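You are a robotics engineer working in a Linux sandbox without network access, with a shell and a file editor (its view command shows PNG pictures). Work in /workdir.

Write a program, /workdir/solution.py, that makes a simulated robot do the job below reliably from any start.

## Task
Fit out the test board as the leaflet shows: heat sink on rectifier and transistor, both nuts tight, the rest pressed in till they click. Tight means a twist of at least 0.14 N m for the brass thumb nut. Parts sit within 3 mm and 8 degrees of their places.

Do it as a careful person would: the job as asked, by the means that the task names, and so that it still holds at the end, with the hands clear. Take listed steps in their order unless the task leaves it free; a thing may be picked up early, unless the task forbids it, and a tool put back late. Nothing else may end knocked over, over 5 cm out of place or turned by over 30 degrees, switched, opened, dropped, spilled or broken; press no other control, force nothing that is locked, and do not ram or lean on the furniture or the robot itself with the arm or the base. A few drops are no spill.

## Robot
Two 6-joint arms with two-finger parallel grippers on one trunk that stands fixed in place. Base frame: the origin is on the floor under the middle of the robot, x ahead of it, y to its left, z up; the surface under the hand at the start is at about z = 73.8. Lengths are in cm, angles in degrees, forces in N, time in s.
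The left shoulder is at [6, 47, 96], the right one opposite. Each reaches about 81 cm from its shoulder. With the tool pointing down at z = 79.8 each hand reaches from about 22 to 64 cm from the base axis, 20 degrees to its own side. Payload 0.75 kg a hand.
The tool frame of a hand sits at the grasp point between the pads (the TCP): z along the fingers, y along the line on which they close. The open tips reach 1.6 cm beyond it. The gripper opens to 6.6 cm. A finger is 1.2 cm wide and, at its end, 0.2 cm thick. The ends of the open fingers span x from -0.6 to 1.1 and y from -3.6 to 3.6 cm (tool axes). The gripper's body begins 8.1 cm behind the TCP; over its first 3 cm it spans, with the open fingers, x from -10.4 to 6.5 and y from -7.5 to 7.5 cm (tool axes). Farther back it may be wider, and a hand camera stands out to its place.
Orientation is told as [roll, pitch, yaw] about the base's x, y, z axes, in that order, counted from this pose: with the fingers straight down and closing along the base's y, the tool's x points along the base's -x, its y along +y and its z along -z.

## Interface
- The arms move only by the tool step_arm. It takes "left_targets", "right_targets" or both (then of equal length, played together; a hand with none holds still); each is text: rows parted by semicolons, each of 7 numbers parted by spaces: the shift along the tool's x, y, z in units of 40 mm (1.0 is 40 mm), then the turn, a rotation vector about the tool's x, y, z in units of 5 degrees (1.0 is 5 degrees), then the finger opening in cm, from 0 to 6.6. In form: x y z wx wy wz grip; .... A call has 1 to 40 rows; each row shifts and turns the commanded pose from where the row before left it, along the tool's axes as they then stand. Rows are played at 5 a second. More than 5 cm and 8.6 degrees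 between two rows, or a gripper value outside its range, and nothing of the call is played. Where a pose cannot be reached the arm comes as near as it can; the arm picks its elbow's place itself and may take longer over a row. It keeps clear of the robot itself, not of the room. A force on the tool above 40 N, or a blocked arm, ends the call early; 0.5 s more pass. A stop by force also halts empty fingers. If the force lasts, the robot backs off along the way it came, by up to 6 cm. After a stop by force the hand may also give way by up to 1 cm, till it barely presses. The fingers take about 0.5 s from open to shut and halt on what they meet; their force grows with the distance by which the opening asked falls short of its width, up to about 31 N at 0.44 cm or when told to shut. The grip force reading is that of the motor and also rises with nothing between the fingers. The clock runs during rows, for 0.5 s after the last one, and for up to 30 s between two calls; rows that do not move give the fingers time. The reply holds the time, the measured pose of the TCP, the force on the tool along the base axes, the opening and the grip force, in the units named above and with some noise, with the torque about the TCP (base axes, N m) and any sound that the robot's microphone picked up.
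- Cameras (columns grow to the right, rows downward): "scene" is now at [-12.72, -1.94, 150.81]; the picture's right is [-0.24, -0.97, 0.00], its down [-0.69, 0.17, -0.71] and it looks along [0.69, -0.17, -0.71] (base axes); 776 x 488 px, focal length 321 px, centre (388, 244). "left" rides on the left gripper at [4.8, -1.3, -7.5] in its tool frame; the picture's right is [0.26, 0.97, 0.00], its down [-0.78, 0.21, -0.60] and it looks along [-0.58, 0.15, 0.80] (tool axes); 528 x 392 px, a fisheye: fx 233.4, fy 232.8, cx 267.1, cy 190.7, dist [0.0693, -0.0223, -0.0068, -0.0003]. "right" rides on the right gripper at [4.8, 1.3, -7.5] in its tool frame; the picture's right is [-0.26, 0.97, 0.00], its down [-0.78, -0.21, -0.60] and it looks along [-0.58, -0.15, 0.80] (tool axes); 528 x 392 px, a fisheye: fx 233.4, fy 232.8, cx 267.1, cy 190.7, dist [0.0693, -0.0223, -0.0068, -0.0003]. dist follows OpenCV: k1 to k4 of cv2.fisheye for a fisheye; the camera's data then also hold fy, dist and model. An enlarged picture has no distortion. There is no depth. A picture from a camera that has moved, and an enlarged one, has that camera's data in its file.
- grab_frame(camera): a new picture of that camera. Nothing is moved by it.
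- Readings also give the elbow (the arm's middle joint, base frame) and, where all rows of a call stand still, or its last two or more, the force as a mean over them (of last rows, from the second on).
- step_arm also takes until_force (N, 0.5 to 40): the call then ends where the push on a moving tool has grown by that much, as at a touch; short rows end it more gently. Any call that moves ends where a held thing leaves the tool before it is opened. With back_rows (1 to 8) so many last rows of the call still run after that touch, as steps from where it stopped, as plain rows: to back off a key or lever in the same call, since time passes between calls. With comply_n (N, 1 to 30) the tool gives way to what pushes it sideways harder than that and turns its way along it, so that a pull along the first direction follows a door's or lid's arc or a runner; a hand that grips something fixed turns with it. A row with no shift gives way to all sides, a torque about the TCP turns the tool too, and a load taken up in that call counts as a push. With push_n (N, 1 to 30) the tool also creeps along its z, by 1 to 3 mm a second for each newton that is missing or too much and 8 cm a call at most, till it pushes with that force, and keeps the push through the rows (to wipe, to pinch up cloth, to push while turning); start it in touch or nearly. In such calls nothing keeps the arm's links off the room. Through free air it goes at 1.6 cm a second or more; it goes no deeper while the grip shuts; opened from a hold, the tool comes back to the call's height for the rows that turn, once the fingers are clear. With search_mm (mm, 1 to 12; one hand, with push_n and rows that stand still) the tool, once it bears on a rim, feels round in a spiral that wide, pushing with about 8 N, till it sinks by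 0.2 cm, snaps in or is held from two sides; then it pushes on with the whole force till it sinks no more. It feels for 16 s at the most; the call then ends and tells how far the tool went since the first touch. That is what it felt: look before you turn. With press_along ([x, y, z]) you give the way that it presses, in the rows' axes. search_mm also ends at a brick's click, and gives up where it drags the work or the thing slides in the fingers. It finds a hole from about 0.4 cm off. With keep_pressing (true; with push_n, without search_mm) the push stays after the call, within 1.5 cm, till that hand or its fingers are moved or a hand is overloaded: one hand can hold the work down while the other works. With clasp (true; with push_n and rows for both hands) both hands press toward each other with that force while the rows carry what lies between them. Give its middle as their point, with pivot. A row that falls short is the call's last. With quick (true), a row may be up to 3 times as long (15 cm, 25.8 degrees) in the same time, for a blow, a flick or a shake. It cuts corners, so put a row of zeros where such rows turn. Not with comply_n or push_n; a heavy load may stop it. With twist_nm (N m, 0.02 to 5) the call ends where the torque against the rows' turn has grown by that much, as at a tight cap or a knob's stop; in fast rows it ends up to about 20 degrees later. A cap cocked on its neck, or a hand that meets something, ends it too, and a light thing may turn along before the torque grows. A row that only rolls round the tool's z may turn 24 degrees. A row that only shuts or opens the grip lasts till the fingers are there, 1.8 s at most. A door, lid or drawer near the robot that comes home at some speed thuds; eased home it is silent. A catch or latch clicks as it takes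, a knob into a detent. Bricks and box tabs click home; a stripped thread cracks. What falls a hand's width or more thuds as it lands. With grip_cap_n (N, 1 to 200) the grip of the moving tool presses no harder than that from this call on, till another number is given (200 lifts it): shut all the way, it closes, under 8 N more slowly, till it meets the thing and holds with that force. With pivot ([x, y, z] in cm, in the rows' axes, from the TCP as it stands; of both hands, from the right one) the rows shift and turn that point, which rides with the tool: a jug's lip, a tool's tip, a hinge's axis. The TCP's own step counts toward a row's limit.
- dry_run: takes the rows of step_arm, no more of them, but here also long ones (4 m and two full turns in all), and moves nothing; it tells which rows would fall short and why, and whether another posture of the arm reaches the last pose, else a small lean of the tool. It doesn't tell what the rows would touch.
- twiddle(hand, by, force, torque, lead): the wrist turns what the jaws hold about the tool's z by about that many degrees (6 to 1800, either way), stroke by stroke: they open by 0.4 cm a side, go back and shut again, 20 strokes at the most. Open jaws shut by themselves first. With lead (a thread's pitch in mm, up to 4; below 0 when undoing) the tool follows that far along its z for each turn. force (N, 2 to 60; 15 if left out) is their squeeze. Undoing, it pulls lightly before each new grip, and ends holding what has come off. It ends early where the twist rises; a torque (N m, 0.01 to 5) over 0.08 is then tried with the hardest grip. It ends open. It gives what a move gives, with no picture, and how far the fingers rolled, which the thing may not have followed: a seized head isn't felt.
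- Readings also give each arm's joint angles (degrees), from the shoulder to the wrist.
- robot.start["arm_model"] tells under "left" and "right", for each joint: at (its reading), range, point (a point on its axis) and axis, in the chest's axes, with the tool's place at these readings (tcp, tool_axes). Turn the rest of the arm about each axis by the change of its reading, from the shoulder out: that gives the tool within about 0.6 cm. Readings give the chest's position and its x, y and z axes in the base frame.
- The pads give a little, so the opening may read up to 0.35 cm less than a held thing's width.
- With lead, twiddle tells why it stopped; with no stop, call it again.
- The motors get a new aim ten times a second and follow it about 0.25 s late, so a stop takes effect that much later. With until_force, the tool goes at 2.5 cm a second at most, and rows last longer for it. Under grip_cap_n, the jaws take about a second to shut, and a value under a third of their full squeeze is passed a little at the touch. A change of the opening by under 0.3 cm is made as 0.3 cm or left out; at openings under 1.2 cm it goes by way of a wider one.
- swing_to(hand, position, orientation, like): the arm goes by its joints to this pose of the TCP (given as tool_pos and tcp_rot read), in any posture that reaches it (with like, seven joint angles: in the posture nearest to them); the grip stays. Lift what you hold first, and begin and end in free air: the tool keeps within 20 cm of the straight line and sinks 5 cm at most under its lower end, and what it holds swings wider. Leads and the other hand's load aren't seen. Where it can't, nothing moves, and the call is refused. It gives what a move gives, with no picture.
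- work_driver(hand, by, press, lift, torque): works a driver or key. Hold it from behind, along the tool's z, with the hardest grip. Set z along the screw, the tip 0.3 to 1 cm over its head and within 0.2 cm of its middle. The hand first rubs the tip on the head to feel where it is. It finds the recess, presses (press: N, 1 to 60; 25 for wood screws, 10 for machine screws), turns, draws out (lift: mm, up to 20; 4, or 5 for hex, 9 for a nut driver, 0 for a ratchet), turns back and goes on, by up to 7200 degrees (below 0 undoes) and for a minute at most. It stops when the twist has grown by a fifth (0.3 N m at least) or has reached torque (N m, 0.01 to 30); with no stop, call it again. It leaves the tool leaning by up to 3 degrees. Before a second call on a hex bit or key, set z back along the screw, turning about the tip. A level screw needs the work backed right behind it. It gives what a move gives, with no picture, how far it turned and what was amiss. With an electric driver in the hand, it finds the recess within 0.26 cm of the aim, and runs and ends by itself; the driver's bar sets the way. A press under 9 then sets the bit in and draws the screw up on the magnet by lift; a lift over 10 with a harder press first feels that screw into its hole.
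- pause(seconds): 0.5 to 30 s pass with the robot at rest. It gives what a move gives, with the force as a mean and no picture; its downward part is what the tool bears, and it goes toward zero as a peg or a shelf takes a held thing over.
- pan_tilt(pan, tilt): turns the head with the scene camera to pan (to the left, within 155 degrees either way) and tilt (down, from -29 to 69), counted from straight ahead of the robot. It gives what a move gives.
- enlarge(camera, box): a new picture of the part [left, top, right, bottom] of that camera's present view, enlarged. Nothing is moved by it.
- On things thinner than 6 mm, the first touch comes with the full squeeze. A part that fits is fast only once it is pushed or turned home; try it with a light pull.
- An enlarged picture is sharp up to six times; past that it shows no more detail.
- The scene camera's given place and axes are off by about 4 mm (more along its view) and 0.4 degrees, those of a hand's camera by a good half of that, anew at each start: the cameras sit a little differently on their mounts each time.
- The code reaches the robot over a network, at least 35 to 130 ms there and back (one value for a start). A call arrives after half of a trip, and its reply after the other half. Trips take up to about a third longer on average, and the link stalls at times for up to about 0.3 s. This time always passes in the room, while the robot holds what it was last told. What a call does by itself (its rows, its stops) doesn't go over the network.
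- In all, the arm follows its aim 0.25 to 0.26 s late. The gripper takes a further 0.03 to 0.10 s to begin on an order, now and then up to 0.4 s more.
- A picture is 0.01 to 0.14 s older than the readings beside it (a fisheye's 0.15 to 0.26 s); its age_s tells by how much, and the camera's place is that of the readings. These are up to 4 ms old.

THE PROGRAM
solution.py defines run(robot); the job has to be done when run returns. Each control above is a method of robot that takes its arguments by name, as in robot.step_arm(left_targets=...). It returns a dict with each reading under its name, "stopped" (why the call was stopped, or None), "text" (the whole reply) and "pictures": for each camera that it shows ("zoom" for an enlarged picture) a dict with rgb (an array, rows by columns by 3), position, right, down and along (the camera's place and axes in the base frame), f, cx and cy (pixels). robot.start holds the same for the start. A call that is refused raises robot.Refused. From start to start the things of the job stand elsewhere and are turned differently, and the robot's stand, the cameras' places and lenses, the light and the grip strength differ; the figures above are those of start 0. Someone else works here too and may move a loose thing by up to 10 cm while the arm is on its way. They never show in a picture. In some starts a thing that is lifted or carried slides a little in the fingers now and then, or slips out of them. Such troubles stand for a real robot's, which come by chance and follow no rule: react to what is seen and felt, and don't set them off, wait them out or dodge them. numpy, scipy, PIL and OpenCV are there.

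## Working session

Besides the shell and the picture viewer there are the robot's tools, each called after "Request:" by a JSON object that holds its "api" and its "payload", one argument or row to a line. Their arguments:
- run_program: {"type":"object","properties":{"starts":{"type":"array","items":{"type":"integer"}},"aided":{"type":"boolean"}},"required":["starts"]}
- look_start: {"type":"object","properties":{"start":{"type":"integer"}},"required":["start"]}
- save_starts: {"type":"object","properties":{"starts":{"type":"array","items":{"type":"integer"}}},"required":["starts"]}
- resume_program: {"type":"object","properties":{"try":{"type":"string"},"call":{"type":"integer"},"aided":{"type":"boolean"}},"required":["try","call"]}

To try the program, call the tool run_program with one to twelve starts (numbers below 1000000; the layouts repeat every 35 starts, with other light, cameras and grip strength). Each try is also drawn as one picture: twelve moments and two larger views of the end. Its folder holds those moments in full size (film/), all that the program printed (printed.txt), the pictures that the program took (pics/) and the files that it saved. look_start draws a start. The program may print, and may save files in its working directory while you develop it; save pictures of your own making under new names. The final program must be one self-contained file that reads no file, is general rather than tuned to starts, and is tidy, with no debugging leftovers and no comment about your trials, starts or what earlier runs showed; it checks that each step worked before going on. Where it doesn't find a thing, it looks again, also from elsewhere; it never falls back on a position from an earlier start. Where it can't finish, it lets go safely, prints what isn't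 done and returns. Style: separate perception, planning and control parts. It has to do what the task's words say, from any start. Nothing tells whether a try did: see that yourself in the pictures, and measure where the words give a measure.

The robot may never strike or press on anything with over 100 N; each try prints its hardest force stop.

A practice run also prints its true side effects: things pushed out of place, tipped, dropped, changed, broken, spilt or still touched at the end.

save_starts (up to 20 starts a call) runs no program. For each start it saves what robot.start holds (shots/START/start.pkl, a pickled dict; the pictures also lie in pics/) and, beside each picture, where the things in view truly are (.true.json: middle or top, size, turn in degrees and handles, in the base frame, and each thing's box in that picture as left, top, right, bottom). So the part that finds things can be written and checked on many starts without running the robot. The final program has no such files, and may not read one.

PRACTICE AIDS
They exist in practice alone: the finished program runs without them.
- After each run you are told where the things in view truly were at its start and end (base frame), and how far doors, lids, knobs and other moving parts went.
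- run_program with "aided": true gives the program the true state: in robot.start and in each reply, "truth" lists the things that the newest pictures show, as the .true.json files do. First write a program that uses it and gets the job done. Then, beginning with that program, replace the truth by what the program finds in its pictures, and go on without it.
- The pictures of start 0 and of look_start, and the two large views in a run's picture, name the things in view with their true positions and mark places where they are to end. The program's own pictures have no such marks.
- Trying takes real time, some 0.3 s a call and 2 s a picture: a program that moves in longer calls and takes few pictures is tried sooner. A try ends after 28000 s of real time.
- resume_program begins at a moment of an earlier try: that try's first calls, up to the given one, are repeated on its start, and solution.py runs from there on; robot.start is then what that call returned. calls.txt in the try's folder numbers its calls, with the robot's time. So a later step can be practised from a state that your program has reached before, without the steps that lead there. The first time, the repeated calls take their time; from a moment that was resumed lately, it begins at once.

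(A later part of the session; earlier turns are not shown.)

```bash
cd /workdir && cat src/c_models.py src/d_view.py
```

```text
# =============================================================================================
# Models: the gripper, the parts and the board
# =============================================================================================

TIP = np.array([0.28, 0.0, 1.6])
TIP_HALF_WIDTH = 0.44
FULL_OPENING = 6.6


def prism(sections):
    """Solid through rectangles, each given as (z, x from, x to, y from, y to)."""
    return Solid([(x, y, z) for z, x0, x1, y0, y1 in sections for x in (x0, x1) for y in (y0, y1)])


def finger(side):
    """A shut finger in the tool frame: blade, knuckle and carriage."""
    end, waist = (1.6, -0.16, 0.72, 0.0, 0.18), (-4.1, -2.4, 2.0, 0.5, 2.4)
    pieces = ([end, waist], [waist, (-5.2, -2.9, 3.1, 0.6, 2.6), (-6.5, -2.9, 3.1, 0.7, 2.6)],
              [(-6.5, -2.1, 2.1, 0.7, 2.6), (-8.3, -2.1, 2.1, 0.7, 2.6)])
    return [prism([(z, x0, x1, side * y0, side * y1) for z, x0, x1, y0, y1 in piece]) for piece in pieces]


FINGERS = {side: finger(side) for side in (-1, 1)}
PALM = [prism([(-8.1, -2.2, 2.2, -7.6, 7.6), (-11.0, -2.2, 2.2, -7.6, 7.6)]),
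        prism([(-11.0, -3.0, 3.0, -3.0, 3.0), (-23.0, -3.0, 3.0, -3.0, 3.0)]),
        prism([(-9.5, -10.4, -5.0, -2.4, 2.4), (-11.7, -11.3, -2.0, -2.4, 2.4), (-14.0, -8.5, -2.0, -2.4, 2.4)])]
LENS = prism([(-7.0, 4.6, 5.8, -2.3, 2.3), (-8.2, 2.0, 6.6, -2.6, 2.6), (-9.4, 2.0, 6.0, -2.6, 2.6)])

BLACK, SILVER, GREY, BROWN = (45, 45, 45), (200, 200, 195), (165, 165, 160), (135, 65, 30)
BRASS, ORANGE, COPPER, YELLOW = (190, 135, 35), (230, 125, 40), (200, 130, 45), (245, 205, 40)
PURPLE, BLUE, TEAL, RED = (125, 55, 155), (50, 95, 180), (40, 150, 135), (215, 50, 40)


class Kind:
    """A kind of part, with its origin in the middle of its foot, z up and x along its length.

    folds tells how many turns about z leave it the same (0: any). Each grip gives the height at
    which two opposite spots can be pinched, the x and y of one of them, and how much it is shunned.
    """

    def __init__(self, name, size, solids, folds, grips, shape=None):
        self.name, self.size, self.solids, self.folds, self.grips = name, np.array(size, float), solids, folds, grips
        self.shape = shape or Shape(solids)
        self.corners = np.vstack([solid.corners for solid in solids])
        self.middle = UP * size[2] / 2
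        count = folds or 24
        self.alike = np.array([pose(turn("z", 360 * i / count)) for i in range(count)])


def hole_lines(diameter, at):
    rim = circle(diameter, 12)
    return [(a + at, b + at, UP, -unit(a + b), RIDGE) for a, b in zip(rim, np.roll(rim, -1, 0))]


def heat_sink():
    plate = block((13.4, 3.6, 0.4), UP * 0.2, SILVER)
    fins = [block((5.0, 0.22, 2.1), (0, y, 1.45), SILVER) for y in np.linspace(-1.7, 1.7, 8)]
    holes = hole_lines(0.6, (-5.6, 0, 0.4)) + hole_lines(0.6, (5.6, 0, 0.4))
    return Kind("heat sink", (13.4, 3.6, 2.5), [plate, block((5.0, 3.6, 2.1), UP * 1.45, GREY)], 2,
                box_grips(1.3, 5.0, 3.6), Shape([plate] + fins, holes, 0.25))


def box_grips(height, length, width):
    """Grips on a box's faces, and on opposite upright edges."""
    x, y = length / 2, width / 2
    return [(height, x, 0.0, 0.0), (height, 0.0, y, 0.0), (height, x - 0.03, y - 0.03, 1.2),
            (height, x - 0.03, 0.03 - y, 1.2)]


def box_kind(name, size, colour, height, folds=2):
    return Kind(name, size, [block(size, UP * size[2] / 2, colour, 0.08)], folds, box_grips(height, *size[:2]))


def can_kind(name, diameter, height, colour, grip_height):
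    return Kind(name, (diameter, diameter, height), [drum(diameter, height, UP * height / 2, colour, radius=0.05)], 0,
                [(grip_height, diameter / 2, 0.0, 0.0)])


KINDS = {kind.name: kind for kind in (
    box_kind("rectifier", (2.8, 2.8, 1.2), BROWN, 0.8, 4),
    box_kind("transistor", (3.6, 2.4, 1.2), BLACK, 0.8),
    heat_sink(),
    can_kind("nut", 2.1, 1.2, BRASS, 0.6),
    Kind("transformer", (2.4, 2.2, 2.6), [block((2.4, 2.2, 0.8), UP * 0.4, BLACK, 0.05),
                                          block((2.44, 0.84, 1.8), UP * 1.7, BLACK, 0.03),
                                          block((1.68, 2.2, 1.56), UP * 1.6, ORANGE, 0.3)], 2,
         [(1.6, 1.2, 0.0, 0.0), (1.55, 0.0, 1.1, 0.1)]),
    box_kind("grey capacitor", (3.6, 2.2, 3.0), GREY, 1.7),
    box_kind("black capacitor", (3.6, 1.6, 2.6), BLACK, 1.55),
    Kind("choke", (3.2, 2.0, 3.8), [block((3.2, 2.0, 0.8), UP * 0.4, BLACK, 0.1),
                                    drum(2.8, 1.42, UP * 2.3, COPPER, "y", 0.15)], 2,
         [(2.3, 1.5, 0.0, 0.0), (3.0, 0.0, 0.75, 0.3)] + box_grips(2.3, 3.0, 1.5)[2:]),
    can_kind("purple can", 1.3, 2.1, PURPLE, 1.3),
    can_kind("blue can", 1.6, 2.6, BLUE, 1.5),
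    box_kind("relay", (2.1, 1.7, 2.0), TEAL, 1.3),
    box_kind("yellow capacitor", (2.6, 1.3, 2.1), YELLOW, 1.3),
    can_kind("buzzer", 1.5, 1.5, BLACK, 1.05),
    Kind("control card", (4.4, 1.0, 3.4), [block((4.4, 1.0, 0.8), UP * 0.4, BLUE),
                                           block((4.4, 0.28, 2.6), UP * 2.1, BLUE),
                                           block((2.2, 0.2, 0.9), (0, -0.24, 2.06), BLACK)], 1,
         [(1.25, 2.2, 0.0, 0.0), (2.7, 0.0, 0.15, 0.3)]),
    box_kind("fuse carrier", (3.0, 1.2, 1.8), RED, 1.2),
)}

# The leaflet's steps in their order: the kind of part, its place on the board, and how it is fixed.
LAID, SCREWED, CLICKED = "laid", "screwed", "clicked"
LEAFLET = (
    ("rectifier", (-5.4, 6.0, 0.0), LAID),
    ("transistor", (-1.0, 6.0, 0.0), LAID),
    ("heat sink", (-3.0, 6.0, 1.2), LAID),
    ("nut", (-8.6, 6.0, 1.6), SCREWED),
    ("nut", (2.6, 6.0, 1.6), SCREWED),
    ("transformer", (8.2, 1.2, 0.0), CLICKED),
    ("grey capacitor", (3.0, 1.2, 0.0), CLICKED),
    ("black capacitor", (-2.4, 1.2, 0.0), CLICKED),
    ("black capacitor", (-7.6, 1.2, 0.0), CLICKED),
    ("choke", (8.0, 6.0, 0.0), CLICKED),
    ("purple can", (8.4, -2.8, 0.0), CLICKED),
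    ("blue can", (4.7, -2.8, 0.0), CLICKED),
    ("blue can", (1.0, -2.8, 0.0), CLICKED),
    ("relay", (-3.4, -2.8, 0.0), CLICKED),
    ("yellow capacitor", (-8.0, -2.8, 0.0), CLICKED),
    ("buzzer", (6.0, -6.2, 0.0), CLICKED),
    ("control card", (-1.0, -6.2, 0.0), CLICKED),
    ("fuse carrier", (-7.6, -6.2, 0.0), CLICKED),
)
TABLE_HEIGHT = 73.8
BOARD_HEIGHT = 75.56
BOARD_FRAME = (23.6, 19.1)
WALL, STUD_DIAMETER, STUD_HEIGHT = 0.32, 0.5, 2.6


class Place:
    """Where a part belongs, in the board's frame: x to the right, y to the back, z up from its face."""

    def __init__(self, name, at, fixing):
        self.kind, self.at, self.fixing = KINDS[name], np.array(at), fixing
        self.wall_height = 0.0 if at[2] else 0.36 if fixing == LAID else 0.59
        self.part = None
        self.done = False

    def rim(self, out, height):
        """Corners of the part's outline, widened by out, at a height over the board."""
        size = self.kind.size
        if self.kind.folds == 0:
            corners = circle(size[0] + 2 * out, 24)
        else:
            corners = np.array([[-1, -1, 0], [1, -1, 0], [1, 1, 0], [-1, 1, 0]]) * (size / 2 + out)
        return corners + self.at + UP * height

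    def wall_lines(self):
        """Outer top edges of the socket's white wall."""
        corners = self.rim(WALL, self.wall_height)
        return [(a, b, UP, unit(np.cross(b - a, UP)), GRADED) for a, b in zip(corners, np.roll(corners, -1, 0))]

    def wall(self):
        return Solid(np.vstack([self.rim(WALL, 0.0), self.rim(WALL, self.wall_height)]))


SOCKETS = [place for place in itertools.starmap(Place, LEAFLET) if place.wall_height]
BOARD_SHAPE = Shape([], [line for place in SOCKETS for line in place.wall_lines()], 0.2)


class Part:
    """A part that was seen, and its pose when last seen."""

    def __init__(self, kind, T):
        self.kind, self.pose = kind, T

    @property
    def centre(self):
        return apply(self.pose, self.kind.middle)


def resting_poses(kind):
    """The ways a part can rest on a level top at z = 0 with its middle over the origin, lowest first."""
    hull = Solid(kind.corners)
    ways = {}
    for down in (-UP, (0, 1, 0), (0, -1, 0), UP, (1, 0, 0), (-1, 0, 0)):
        towards = hull.planes[:, :3] @ down
        facing = hull.planes[towards > 0.9]
        normal = facing[np.argmax((facing[:, :3] @ kind.middle + facing[:, 3]) / (facing[:, :3] @ down)), :3]
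        normal = np.array(down, float) if kind.folds == 0 else normal
        if any(angle_between(T[:3, :3] @ normal, other) < 10 for other in ways for T in kind.alike):
            continue
        rot = Rotation.align_vectors([-UP], [normal])[0].as_matrix()
        middle = rot @ kind.middle
        ways[tuple(normal)] = pose(rot, (-middle[0], -middle[1], -(kind.corners @ rot[2]).min()))
    return sorted(ways.values(), key=lambda T: round(apply(T, kind.middle)[2], 1))


RESTS = {kind: resting_poses(kind) for kind in KINDS.values()}
STUDS = [np.array(at) * (1, 1, 0) for name, at, _ in LEAFLET if name == "nut"]
BOARD_BODIES = ([block((*BOARD_FRAME, 2.0), -UP)] + [place.wall() for place in SOCKETS]
                + [drum(STUD_DIAMETER, STUD_HEIGHT, at + UP * STUD_HEIGHT / 2) for at in STUDS])
DECK_FRONT, DECK_HEIGHT = 19.0, 86.0
CLUTTER_BEHIND, CLUTTER_HEIGHT = 15.0, 104.0

# =============================================================================================
# Perception: pictures, and fitting a shape's edges to them
# =============================================================================================

def sample(image, pixels):
    """Interpolated colours at an array of (column, row) places."""
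    flat = np.asarray(pixels, np.float32).reshape(-1, 2)
    count = len(flat)
    flat = np.vstack([flat, np.zeros((-count % 256 + 256 * (count == 0), 2), np.float32)]).reshape(-1, 256, 2)
    values = cv2.remap(image, flat, None, cv2.INTER_LINEAR, borderMode=cv2.BORDER_REPLICATE)
    return values.reshape(-1, *image.shape[2:])[:count].reshape(*np.shape(pixels)[:-1], *image.shape[2:])


def camera_pose(picture):
    left, _, right = np.linalg.svd(np.column_stack([picture[k] for k in ("right", "down", "along")]))
    return pose(left @ right, picture["position"])


class View:
    """A picture with its lens and the camera's pose, and the bodies known to stand in its way.

    reading is what the robot told of that pose: joint angles for a hand, the pose itself for the head.
    """

    def __init__(self, picture, camera="scene", reading=None):
        self.image = cv2.GaussianBlur(picture["rgb"].astype(np.float32), (0, 0), 0.7)
        self.pose = camera_pose(picture)
        self.camera, self.reading = camera, self.pose if reading is None else reading
        self.focal = np.array([picture["f"], picture.get("fy", picture["f"])], float)
        self.centre = np.array([picture["cx"], picture["cy"]], float) - 0.5
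        self.bend = np.array(picture["dist"], float) if picture.get("model") == "fisheye" else None
        self.size = np.array(self.image.shape[1::-1])
        self.blockers = []

    @property
    def eye(self):
        return self.pose[:3, 3]

    def within(self, frame):
        """The same view, told in another frame."""
        other, back = copy.copy(self), inverse(frame)
        other.pose = back @ self.pose
        other.blockers = [(back @ T, solids, grow) for T, solids, grow in self.blockers]
        return other

    def project(self, points):
        local = (np.asarray(points, float) - self.eye) @ self.pose[:3, :3]
        if self.bend is None:
            return self.centre + self.focal * local[..., :2] / np.maximum(local[..., 2:], 1e-3)
        off = np.maximum(np.linalg.norm(local[..., :2], axis=-1, keepdims=True), 1e-9)
        angle = np.minimum(np.arctan2(off, local[..., 2:]), 1.45)
        angle = angle * np.polyval(np.r_[self.bend[::-1], 1.0], angle ** 2)
        return self.centre + self.focal * local[..., :2] / off * angle

    def shows(self, points, border=3):
        """Which points fall inside the picture with no known body in front."""
        points = np.atleast_2d(points)
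        pixels = self.project(points)
        inside = ((pixels > border) & (pixels < self.size - 1 - border)).all(1)
        inside &= unit(points - self.eye) @ self.pose[:3, 2] > (0.2 if self.bend is None else 0.6)
        for T, solids, grow in self.blockers:
            back = inverse(T)
            local, eye = apply(back, points), apply(back, self.eye)
            for solid in solids:
                inside[inside] = ~solid.hides(local[inside], eye, -grow)
        return inside


class EdgeSearch:
    """Colour steps found across the edges that a shape, at a given pose, would show in a view."""

    def __init__(self, view, shape, T, reach):
        index, points, across, outline = shape.seen_from(apply(inverse(T), view.eye))
        world = apply(T, points)
        keep = view.shows(world) if len(world) else np.zeros(0, bool)
        self.view, self.index, self.points, self.outline = view, index[keep], points[keep], outline[keep]
        world, across = world[keep], across[keep] @ T[:3, :3].T
        self.pixels = view.project(world)
        along = (view.project(world + 0.01 * shape.tangents[self.index] @ T[:3, :3].T) - self.pixels) / 0.01
        outward = (view.project(world + 0.01 * across) - self.pixels) / 0.01
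        self.normals = unit(along)[:, ::-1] * [1, -1]
        self.scale = (self.normals * outward).sum(1)
        self.normals *= np.where(self.scale < 0, -1.0, 1.0)[:, None]
        self.scale = np.maximum(np.abs(self.scale), 1.0)
        self.lengths = shape.lengths[self.index] * np.linalg.norm(along, axis=1) / self.scale
        self.stride = np.maximum(0.7, self.scale * reach / 18)
        self.offsets = np.arange(-21, 22) * self.stride[:, None]
        line = self.pixels[:, None] + self.offsets[..., None] * self.normals[:, None]
        side = unit(along)[:, None] * np.clip(0.04 * self.scale, 0.8, 3.0)[:, None, None]
        self.colours = sum(sample(view.image, line + k * side) for k in (-1, 0, 1)) / 3
        tones = np.log(self.colours + 25.0)
        steps = np.zeros_like(tones)
        steps[:, 2:-2] = (tones[:, :-4] + 2 * tones[:, 1:-3] - 2 * tones[:, 3:-1] - tones[:, 4:]) / 3
        self.strength = np.linalg.norm(steps, axis=2)
        graded = shape.graded[self.index]
        drop = np.zeros_like(self.strength)
        drop[:, 1:-1] = (self.colours[:, :-2, 0] - self.colours[:, 2:, 0]) / 160
        self.strength[graded] = np.maximum(drop[graded], 0)

    def nearest(self, reach):
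        """For each point the offset (pixels) of the likeliest step, and how clear it is (0 to 1)."""
        s = self.strength
        peak = np.zeros_like(s, bool)
        peak[:, 3:-3] = (s[:, 3:-3] >= s[:, 2:-4]) & (s[:, 3:-3] > s[:, 4:-2])
        width = np.maximum(self.scale * reach * 0.6, 1.0)[:, None]
        merit = peak * s / (s + 0.15) * np.exp(-0.5 * (self.offsets / width) ** 2)
        rows, best = np.arange(len(s)), np.clip(merit.argmax(1), 1, s.shape[1] - 2)
        a, b, c = s[rows, best - 1], s[rows, best], s[rows, best + 1]
        fraction = np.clip(0.5 * (a - c) / np.minimum(a - 2 * b + c, -1e-6), -0.5, 0.5)
        clear = (merit[rows, best] > 0) * b ** 2 / (b ** 2 + 0.06 ** 2)
        return self.offsets[rows, best] + fraction * self.stride, clear


class Fit:
    """A pose fitted to pictures: support is the share of the visible edge length that was found."""

    def __init__(self, T, support=0.0, length=0.0, information=None):
        self.pose, self.support, self.length = T, support, length
        self.information = np.zeros((6, 6)) if information is None else information


def fit_shape(views, shape, T, spread, reaches=(0.3, 0.2, 0.12, 0.08, 0.05, 0.05), expected=None):
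    """Moves a shape till its edges lie on colour steps.

    spread holds the six standard deviations (cm, degrees) by which the pose may differ from the
    expected one; reaches are the widths searched, round by round.
    """
    expected = T if expected is None else expected
    prior = np.diag(1.0 / np.asarray(spread, float) ** 2)
    result = Fit(T)
    for reach in reaches:
        found = []
        for view in views:
            search = EdgeSearch(view, shape, T, reach)
            offset, clear = search.nearest(reach)
            found.append((search, search.pixels + offset[:, None] * search.normals, clear))
        length = sum(search.lengths.sum() for search, _, _ in found)
        if length < 0.5:
            return Fit(T)
        for _ in range(3):
            information, pull, support = np.zeros((6, 6)), np.zeros(6), 0.0
            for search, targets, clear in found:
                world = apply(T, search.points)
                pixels = search.view.project(world)
                miss = ((targets - pixels) * search.normals).sum(1) / search.scale
                slope = np.column_stack([((search.view.project(world + 0.01 * axis) - pixels) * search.normals).sum(1)
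                                         for axis in np.eye(3)]) / (0.01 * search.scale[:, None])
                rows = np.hstack([slope, np.radians(np.cross(world - T[:3, 3], slope))])
                noise = np.maximum(0.012, 0.35 / search.scale)
                trust = clear * search.lengths / (1 + (miss / np.maximum(reach / 3, 1.5 * noise)) ** 2) ** 2
                information += rows.T @ (rows * (trust / noise ** 2)[:, None])
                pull += rows.T @ (trust / noise ** 2 * miss)
                support += (clear * search.lengths * (np.abs(miss) < np.maximum(0.045, 3 * noise))).sum()
            T = nudged(T, np.linalg.solve(information + prior, pull + prior @ difference(expected, T)))
        result = Fit(T, support / length, length, information)
    return result
```

```bash
cd /workdir && cat src/e_kin.py src/f_rig.py src/j_arm.py
```

```text
# =============================================================================================
# Planning: arm kinematics
# =============================================================================================

HANDS = ("left", "right")
TOOL_DOWN = np.diag([-1.0, 1.0, -1.0])


def tool_pose(position, roll_pitch_yaw):
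    return pose(Rotation.from_euler("xyz", roll_pitch_yaw, degrees=True).as_matrix() @ TOOL_DOWN, position)


class Chain:
    """One arm: waist, shoulder, elbow, forearm roll, wrist pitch and wrist roll.

    Joint angles are counted as they are read; zeros holds what the true angles have more.
    """

    def __init__(self, model, chest):
        self.zeros = np.zeros(6)
        points = np.array(model["point"])
        self.shoulder = points[1] + chest
        self.sense = model["axis"][0][2]
        self.upper = norm(points[3] - points[1])
        self.fore = norm(points[5] - points[3])
        self.hand = norm(np.array(model["tcp"]) - points[5])
        elbow = points[3] - points[1]
        azimuth = math.radians(self.sense * model["at"][0])
        outward = elbow[0] * math.cos(azimuth) + elbow[1] * math.sin(azimuth)
        self.crank = math.degrees(math.atan2(outward, elbow[2])) - model["at"][1]
        self.low, self.high = np.delete(np.array(model["range"], float), 2, axis=0).T
        self.low[2:5], self.high[3] = (self.crank + 4.0, -150.0, 8.0), 150.0

    def frames(self, q):
        """Tool pose, and a point and the axis of each joint."""
        s, q = self.sense, q + self.zeros
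        waist = turn("z", s * q[0])
        elbow = self.shoulder + self.upper * (waist @ turn("y", q[1] + self.crank))[:, 2]
        fore = waist @ turn("y", q[1] + q[2])
        wrist = elbow + self.fore * fore[:, 2]
        rolled = fore @ turn("z", s * q[3])
        rot = rolled @ turn("y", q[4]) @ turn("z", s * q[5])
        points = np.array([self.shoulder, self.shoulder, elbow, wrist, wrist, wrist])
        axes = np.array([s * UP, waist[:, 1], waist[:, 1], s * fore[:, 2], rolled[:, 1], s * rot[:, 2]])
        return pose(rot, wrist + self.hand * rot[:, 2]), points, axes

    def forward(self, q):
        return self.frames(q)[0]

    def jacobian(self, q, point=None):
        """Shift (cm) of a point on the tool and turn (degrees) per degree of each joint."""
        T, points, axes = self.frames(q)
        point = T[:3, 3] if point is None else point
        return np.vstack([np.radians(np.cross(axes, point - points)).T, axes.T])

    def posture(self, T):
        """Joint angles for tool poses, with the wrist bent down and whatever the limits; nan if too far."""
        x, y, z = np.moveaxis(T[..., :3, 3] - self.hand * T[..., :3, 2] - self.shoulder, -1, 0)
        bend = (x * x + y * y + z * z - self.upper ** 2 - self.fore ** 2) / (2 * self.upper * self.fore)
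        bend = np.arccos(np.where(np.abs(bend) < 1, bend, np.nan))
        upper = np.arctan2(np.hypot(x, y), z) - np.arctan2(self.fore * np.sin(bend),
                                                           self.upper + self.fore * np.cos(bend))
        azimuth = np.arctan2(y, x)
        ca, sa, cf, sf = (f(angle)[..., None] for angle in (azimuth, upper + bend) for f in (np.cos, np.sin))
        outward = ca * T[..., 0, :3] + sa * T[..., 1, :3]
        sideways = ca * T[..., 1, :3] - sa * T[..., 0, :3]
        under, ahead = cf * outward - sf * T[..., 2, :3], sf * outward + cf * T[..., 2, :3]
        s, crank = self.sense, math.radians(self.crank)
        q = np.stack([s * azimuth, upper - crank, bend + crank, s * np.arctan2(sideways[..., 2], under[..., 2]),
                      np.arccos(np.clip(ahead[..., 2], -1, 1)), s * np.arctan2(ahead[..., 1], -ahead[..., 0])], -1)
        return wrapped(np.degrees(q) - self.zeros)

    def room(self, q):
        """Degrees from the nearest joint limit; far below zero where there is no posture."""
        return np.nan_to_num(np.minimum(q - self.low, self.high - q).min(-1), nan=-99.0)

    def solve(self, T, room=0.0):
        """Joint angles at least so far within the limits; None if there are none."""
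        q = self.posture(T)
        return q if self.room(q) >= room else None

    def joints(self, T, rounded):
        """Joint angles from a reading of the tool's pose and the coarser readings of the joints."""
        weights = 1 / np.array([0.01, 0.01, 0.01, 0.04, 0.04, 0.04])
        rows = np.vstack([self.jacobian(rounded) * weights[:, None], np.eye(6) / 0.05])
        miss = np.r_[difference(T, self.forward(rounded)) * weights, np.zeros(6)]
        return rounded + np.linalg.lstsq(rows, miss, rcond=None)[0]

    def torques(self, q, force, point):
        """What the joints must give (N m) for a point of the tool to push with a force."""
        return np.degrees(self.jacobian(q, point)[:3]).T @ force / 100

    def weight(self, q):
        """Torque (N m) of the arm's own weight about each joint."""
        T, points, axes = self.frames(q)
        elbow, wrist = points[2], points[3]
        masses = ((0.79, 2, 0.3 * self.shoulder + 0.7 * elbow), (0.73, 3, 0.38 * elbow + 0.62 * wrist),
                  (0.12, 5, wrist + 4.7 * T[:3, 2]), (0.6, 6, wrist + 10.5 * T[:3, 2] - 2.4 * T[:3, 0]))
        torque = np.zeros(6)
        for mass, joints, centre in masses:
            lever = centre - points[:joints]
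            torque[:joints] += 0.0981 * mass * (axes[:joints, 1] * lever[:, 0] - axes[:joints, 0] * lever[:, 1])
        return torque


# =============================================================================================
# Perception: calibration of arms and cameras against the board
# =============================================================================================

def read_joints(reply, hand):
    return np.delete(np.array(reply[hand + "_joint angles"], float), 2)


def read_tool(reply, hand):
    return tool_pose(reply[hand + "_tool_pos"], reply[hand + "_tcp_rot"])


class Rig:
    """The board's pose and the errors of joint zeros and camera mounts that explain all views of it."""

    SLOTS = {"board": slice(0, 6), "scene": slice(6, 12), "left": slice(12, 18), "right": slice(18, 24)}
    ZEROS = {"left": slice(24, 30), "right": slice(30, 36)}
    SPREAD = np.r_[5, 5, 0.02, 0.02, 0.02, 5, [0.3] * 3, [0.3] * 3, [0.15, 0.15, 0.15, 0.2, 0.2, 0.2] * 2,
                   [1.0, 0.6, 0.7, 3.0, 3.0, 3.0] * 2]
    SLACK = np.array([0.04, 0.05, 0.06, 0.15, 0.15, 0.3])

    def __init__(self, start):
        chest = np.array(start["chest position"], float)
        self.nominal = {hand: Chain(start["arm_model"][hand], chest) for hand in HANDS}
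        self.chains = {hand: Chain(start["arm_model"][hand], chest) for hand in HANDS}
        self.mounts = {}
        for hand, chain in self.nominal.items():
            q = chain.joints(read_tool(start, hand), read_joints(start, hand))
            self.mounts[hand] = inverse(chain.forward(q)) @ camera_pose(start["pictures"][hand])
        self.errors = np.zeros(36)
        self.first_guess = None
        self.sightings = []

    @property
    def board(self):
        return nudged(self.first_guess, self.errors[self.SLOTS["board"]])

    def mount(self, hand):
        return nudged(self.mounts[hand], self.errors[self.SLOTS[hand]])

    def camera(self, name, reading):
        """True pose of a camera."""
        if name == "scene":
            return reading @ nudged(np.eye(4), self.errors[self.SLOTS["scene"]])
        return self.chains[name].forward(reading) @ self.mount(name)

    def view(self, picture, name, rounded=None):
        """A picture as a view from where the camera truly is; rounded are the arm's last joint readings."""
        reading = None
        if name != "scene":
            chain = self.nominal[name]
            tool = camera_pose(picture) @ inverse(self.mounts[name])
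            reading = chain.joints(tool, chain.joints(tool, rounded))
        view = View(picture, name, reading)
        view.pose = self.camera(name, view.reading)
        return view

    def add(self, view, fit):
        """Takes in a fit of the board to a view."""
        spread = np.linalg.inv(0.15 * fit.information + np.eye(6) * 1e-3)
        spread += np.diag([0.015, 0.015, 0.015, 0.06, 0.06, 0.04]) ** 2
        if view.camera != "scene":
            slack = self.chains[view.camera].jacobian(view.reading, fit.pose[:3, 3]) * self.SLACK
            spread += slack @ slack.T
        whiten = np.linalg.inv(np.linalg.cholesky(spread))
        self.sightings.append((view.camera, view.reading, inverse(view.pose) @ fit.pose, whiten))

    def misfit(self, sighting):
        """Whitened disagreement of a sighting with the estimate, and its change with each error."""
        name, reading, relative, whiten = sighting
        camera = self.camera(name, reading)
        seen = camera @ relative
        slope = np.zeros((6, 36))
        slope[:, self.SLOTS["board"]] = -np.eye(6)
        axes = reading[:3, :3] if name == "scene" else self.chains[name].forward(reading)[:3, :3]
        swing = np.radians(np.cross(axes.T, seen[:3, 3] - camera[:3, 3])).T
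        slope[:, self.SLOTS[name]] = np.block([[axes, swing], [np.zeros((3, 3)), axes]])
        if name != "scene":
            slope[:, self.ZEROS[name]] = self.chains[name].jacobian(reading, seen[:3, 3])
        return whiten @ difference(seen, self.board), whiten @ slope

    def solve(self, rounds=4):
        """Updates the estimate; sightings that disagree with the rest count for little."""
        for count in range(rounds):
            normal, pull = np.diag(self.SPREAD ** -2.0), -self.errors / self.SPREAD ** 2
            for miss, slope in map(self.misfit, self.sightings):
                trust = 1.0 if count == 0 and len(self.sightings) < 12 else 1 / (1 + miss @ miss / 30)
                normal += trust * slope.T @ slope
                pull -= trust * slope.T @ miss
            self.errors += np.linalg.solve(normal, pull)
            for hand in HANDS:
                self.chains[hand].zeros = self.errors[self.ZEROS[hand]]


def rectified(view, T, size, scale):
    """What a view shows of the plane z = 0 of a frame, around its origin, and where it shows it."""
    xs, ys = np.meshgrid(*[(np.arange(round(length * scale)) - round(length * scale) / 2) / scale for length in size])
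    points = apply(T, np.stack([xs, ys, np.zeros_like(xs)], -1))
    shown = view.shows(points[::4, ::4].reshape(-1, 3)).reshape(points[::4, ::4].shape[:2])
    return sample(view.image, view.project(points)), cv2.resize(shown.astype(np.float32), xs.shape[::-1])


def search_board(view, T, leeway, angles):
    """Slides and turns the pattern of white socket walls on green to where it best matches a view."""
    scale, size = 8, np.array([24.0, 20.0])
    image, shown = rectified(view, shifted(T, UP * 0.5), size + 2 * np.asarray(leeway), scale)
    red, green, blue = np.ascontiguousarray(image.transpose(2, 0, 1))
    thin = np.clip(cv2.morphologyEx(red, cv2.MORPH_TOPHAT, np.ones((7, 7))) / 100, 0, 1)
    walls = thin * shown * cv2.dilate(((green > 1.3 * red) & (green > 1.1 * blue)).astype(np.uint8), np.ones((7, 7)))
    walls = cv2.GaussianBlur(walls, (0, 0), 1.5) - cv2.GaussianBlur(walls, (0, 0), 6)
    best = None
    for angle in angles:
        pattern = np.zeros((size[::-1] * scale).astype(int), np.float32)
        for place in SOCKETS:
            corners = (place.rim(0.17, 0.0) @ turn("z", angle).T)[:, :2] + size / 2
            cv2.polylines(pattern, [np.int32(corners * scale * 16)], True, 1, 2, cv2.LINE_8, 4)
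        _, score, _, at = cv2.minMaxLoc(cv2.matchTemplate(walls, pattern, cv2.TM_CCORR))
        if best is None or score > best[0]:
            best = score, angle, np.array(at) / scale - leeway
    return T @ pose(turn("z", best[1]), (*best[2], 0.0))


# =============================================================================================
# Control: one arm
# =============================================================================================

class Arm:
    """Moves an arm by rows, leading each joint by what friction, weight and a wanted push take away.

    What is still missed at the end of a free move goes into a bias, which holds near that place.
    """

    PLAY = np.array([0.28, 0.77, 0.40, 0.12, 0.13, 0.30])
    SAG = np.array([0.0, 0.16, 0.15, 0.8, 0.5, 0.0])
    GIVE = np.array([1.33, 0.216, 0.252, 5.5, 1.54, 5.5])

    def __init__(self, robot, rig, hand):
        self.robot, self.hand = robot, hand
        self.chain, self.nominal = rig.chains[hand], rig.nominal[hand]
        self.opening = FULL_OPENING
        self.bias, self.doubt = np.zeros(6), 3.0
        self.sounds = []
        self.read(robot.start)
        self.command = self.nominal.forward(self.q)

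    def read(self, reply):
        self.reply = reply
        self.q = self.nominal.joints(read_tool(reply, self.hand), read_joints(reply, self.hand))
        self.width = reply[self.hand + "_width"]
        self.force = np.array(reply[self.hand + "_ft_force"])

    @property
    def tool(self):
        return self.chain.forward(self.q)

    def aim(self, q, way=0.0, load=0.0):
        """The command that takes the joints to q, coming this way (per joint 1, -1, or 0 to rest there)."""
        aim = q + way * self.PLAY - self.SAG * self.chain.weight(q) + self.GIVE * load
        return nudged(self.nominal.forward(np.clip(aim, self.nominal.low, self.nominal.high)), self.bias)

    def swing(self, q):
        """A move by the joints through free air, after which the commanded pose is known exactly."""
        self.bias, self.doubt = np.zeros(6), 3.0
        T = self.aim(q)
        angles = Rotation.from_matrix(T[:3, :3] @ TOOL_DOWN).as_euler("xyz", degrees=True)
        self.read(self.robot.swing_to(hand=self.hand, position=T[:3, 3].tolist(), orientation=angles.tolist(),
                                      like=np.insert(q, 2, 0.0).tolist()))
        self.command = T

    def play(self, aims, openings=None, **options):
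        """Sends commanded poses as rows. False if the robot stopped them."""
        openings = [self.opening] * len(aims) if openings is None else openings
        rows, last = [], self.command
        for aim, opening in zip(aims, openings):
            start, step = last, difference(aim, last)
            count = 1 + int(max(norm(step[:3]) / 4.6, norm(step[3:]) / 8.2))
            for i in range(count):
                between = nudged(start, step * (i + 1) / count)
                relative = inverse(last) @ between
                rows.append((between, np.r_[relative[:3, 3] / 4, to_rotvec(relative[:3, :3]) / 5, opening]))
                last = between
        for first in range(0, len(rows), 40):
            batch = rows[first:first + 40]
            text = ";".join(" ".join("%.5f" % value for value in row) for _, row in batch)
            self.read(self.robot.step_arm(**{self.hand + "_targets": text}, **options))
            self.command, self.opening = batch[-1][0], batch[-1][1][6]
            if self.reply["stopped"]:
                self.command = self.nominal.forward(self.q)
                return False
        return True

    def aims(self, path, loads=None):
        """Commands for joint postures, one a row, each with the torques that the joints are to give."""
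        aims, last, way = [], self.q, np.zeros(6)
        for i, q in enumerate(path):
            moving = np.abs(q - last) > 0.03
            way, last = np.where(moving, np.sign(q - last), way), np.where(moving, q, last)
            aims.append(self.aim(q, way, 0.0 if loads is None else loads[i]))
        return aims

    def follow(self, path, free=True, **options):
        """Goes through joint postures and comes to rest at the last; free tells that it touches nothing there."""
        goal = self.nominal.forward(path[-1])
        change = difference(goal, self.nominal.forward(self.q))
        distance = norm(change[:3]) + norm(change[3:]) / 3
        self.bias *= max(0.0, 1 - distance / 60)
        self.doubt = min(3.0, self.doubt + 0.03 + (distance / 12) ** 2)
        aims = self.aims(path)
        moved = self.play(aims + aims[-1:] * 2 + [self.aim(path[-1])], **options)
        if moved and free:
            gain = self.doubt / (self.doubt + 1)
            self.bias += gain * np.clip(difference(goal, self.nominal.forward(self.q)), -0.6, 0.6)
            self.doubt *= 1 - gain
        return moved

    def line(self, *poses, step=0.5):
        """Postures along straight ways through tool poses."""
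        tools, start = [], self.tool
        for T in poses:
            change = difference(T, start)
            count = max(1, math.ceil(max(norm(change[:3]), norm(change[3:]) / 4) / step))
            tools += [nudged(start, change * (i + 1) / count) for i in range(count)]
            start = T
        return self.chain.posture(np.array(tools))

    def hold(self, rows, opening=None, **options):
        """Rows that stand still, to give the fingers time or to hear what follows."""
        return self.play([self.command] * rows, None if opening is None else [opening] * rows, **options)
```

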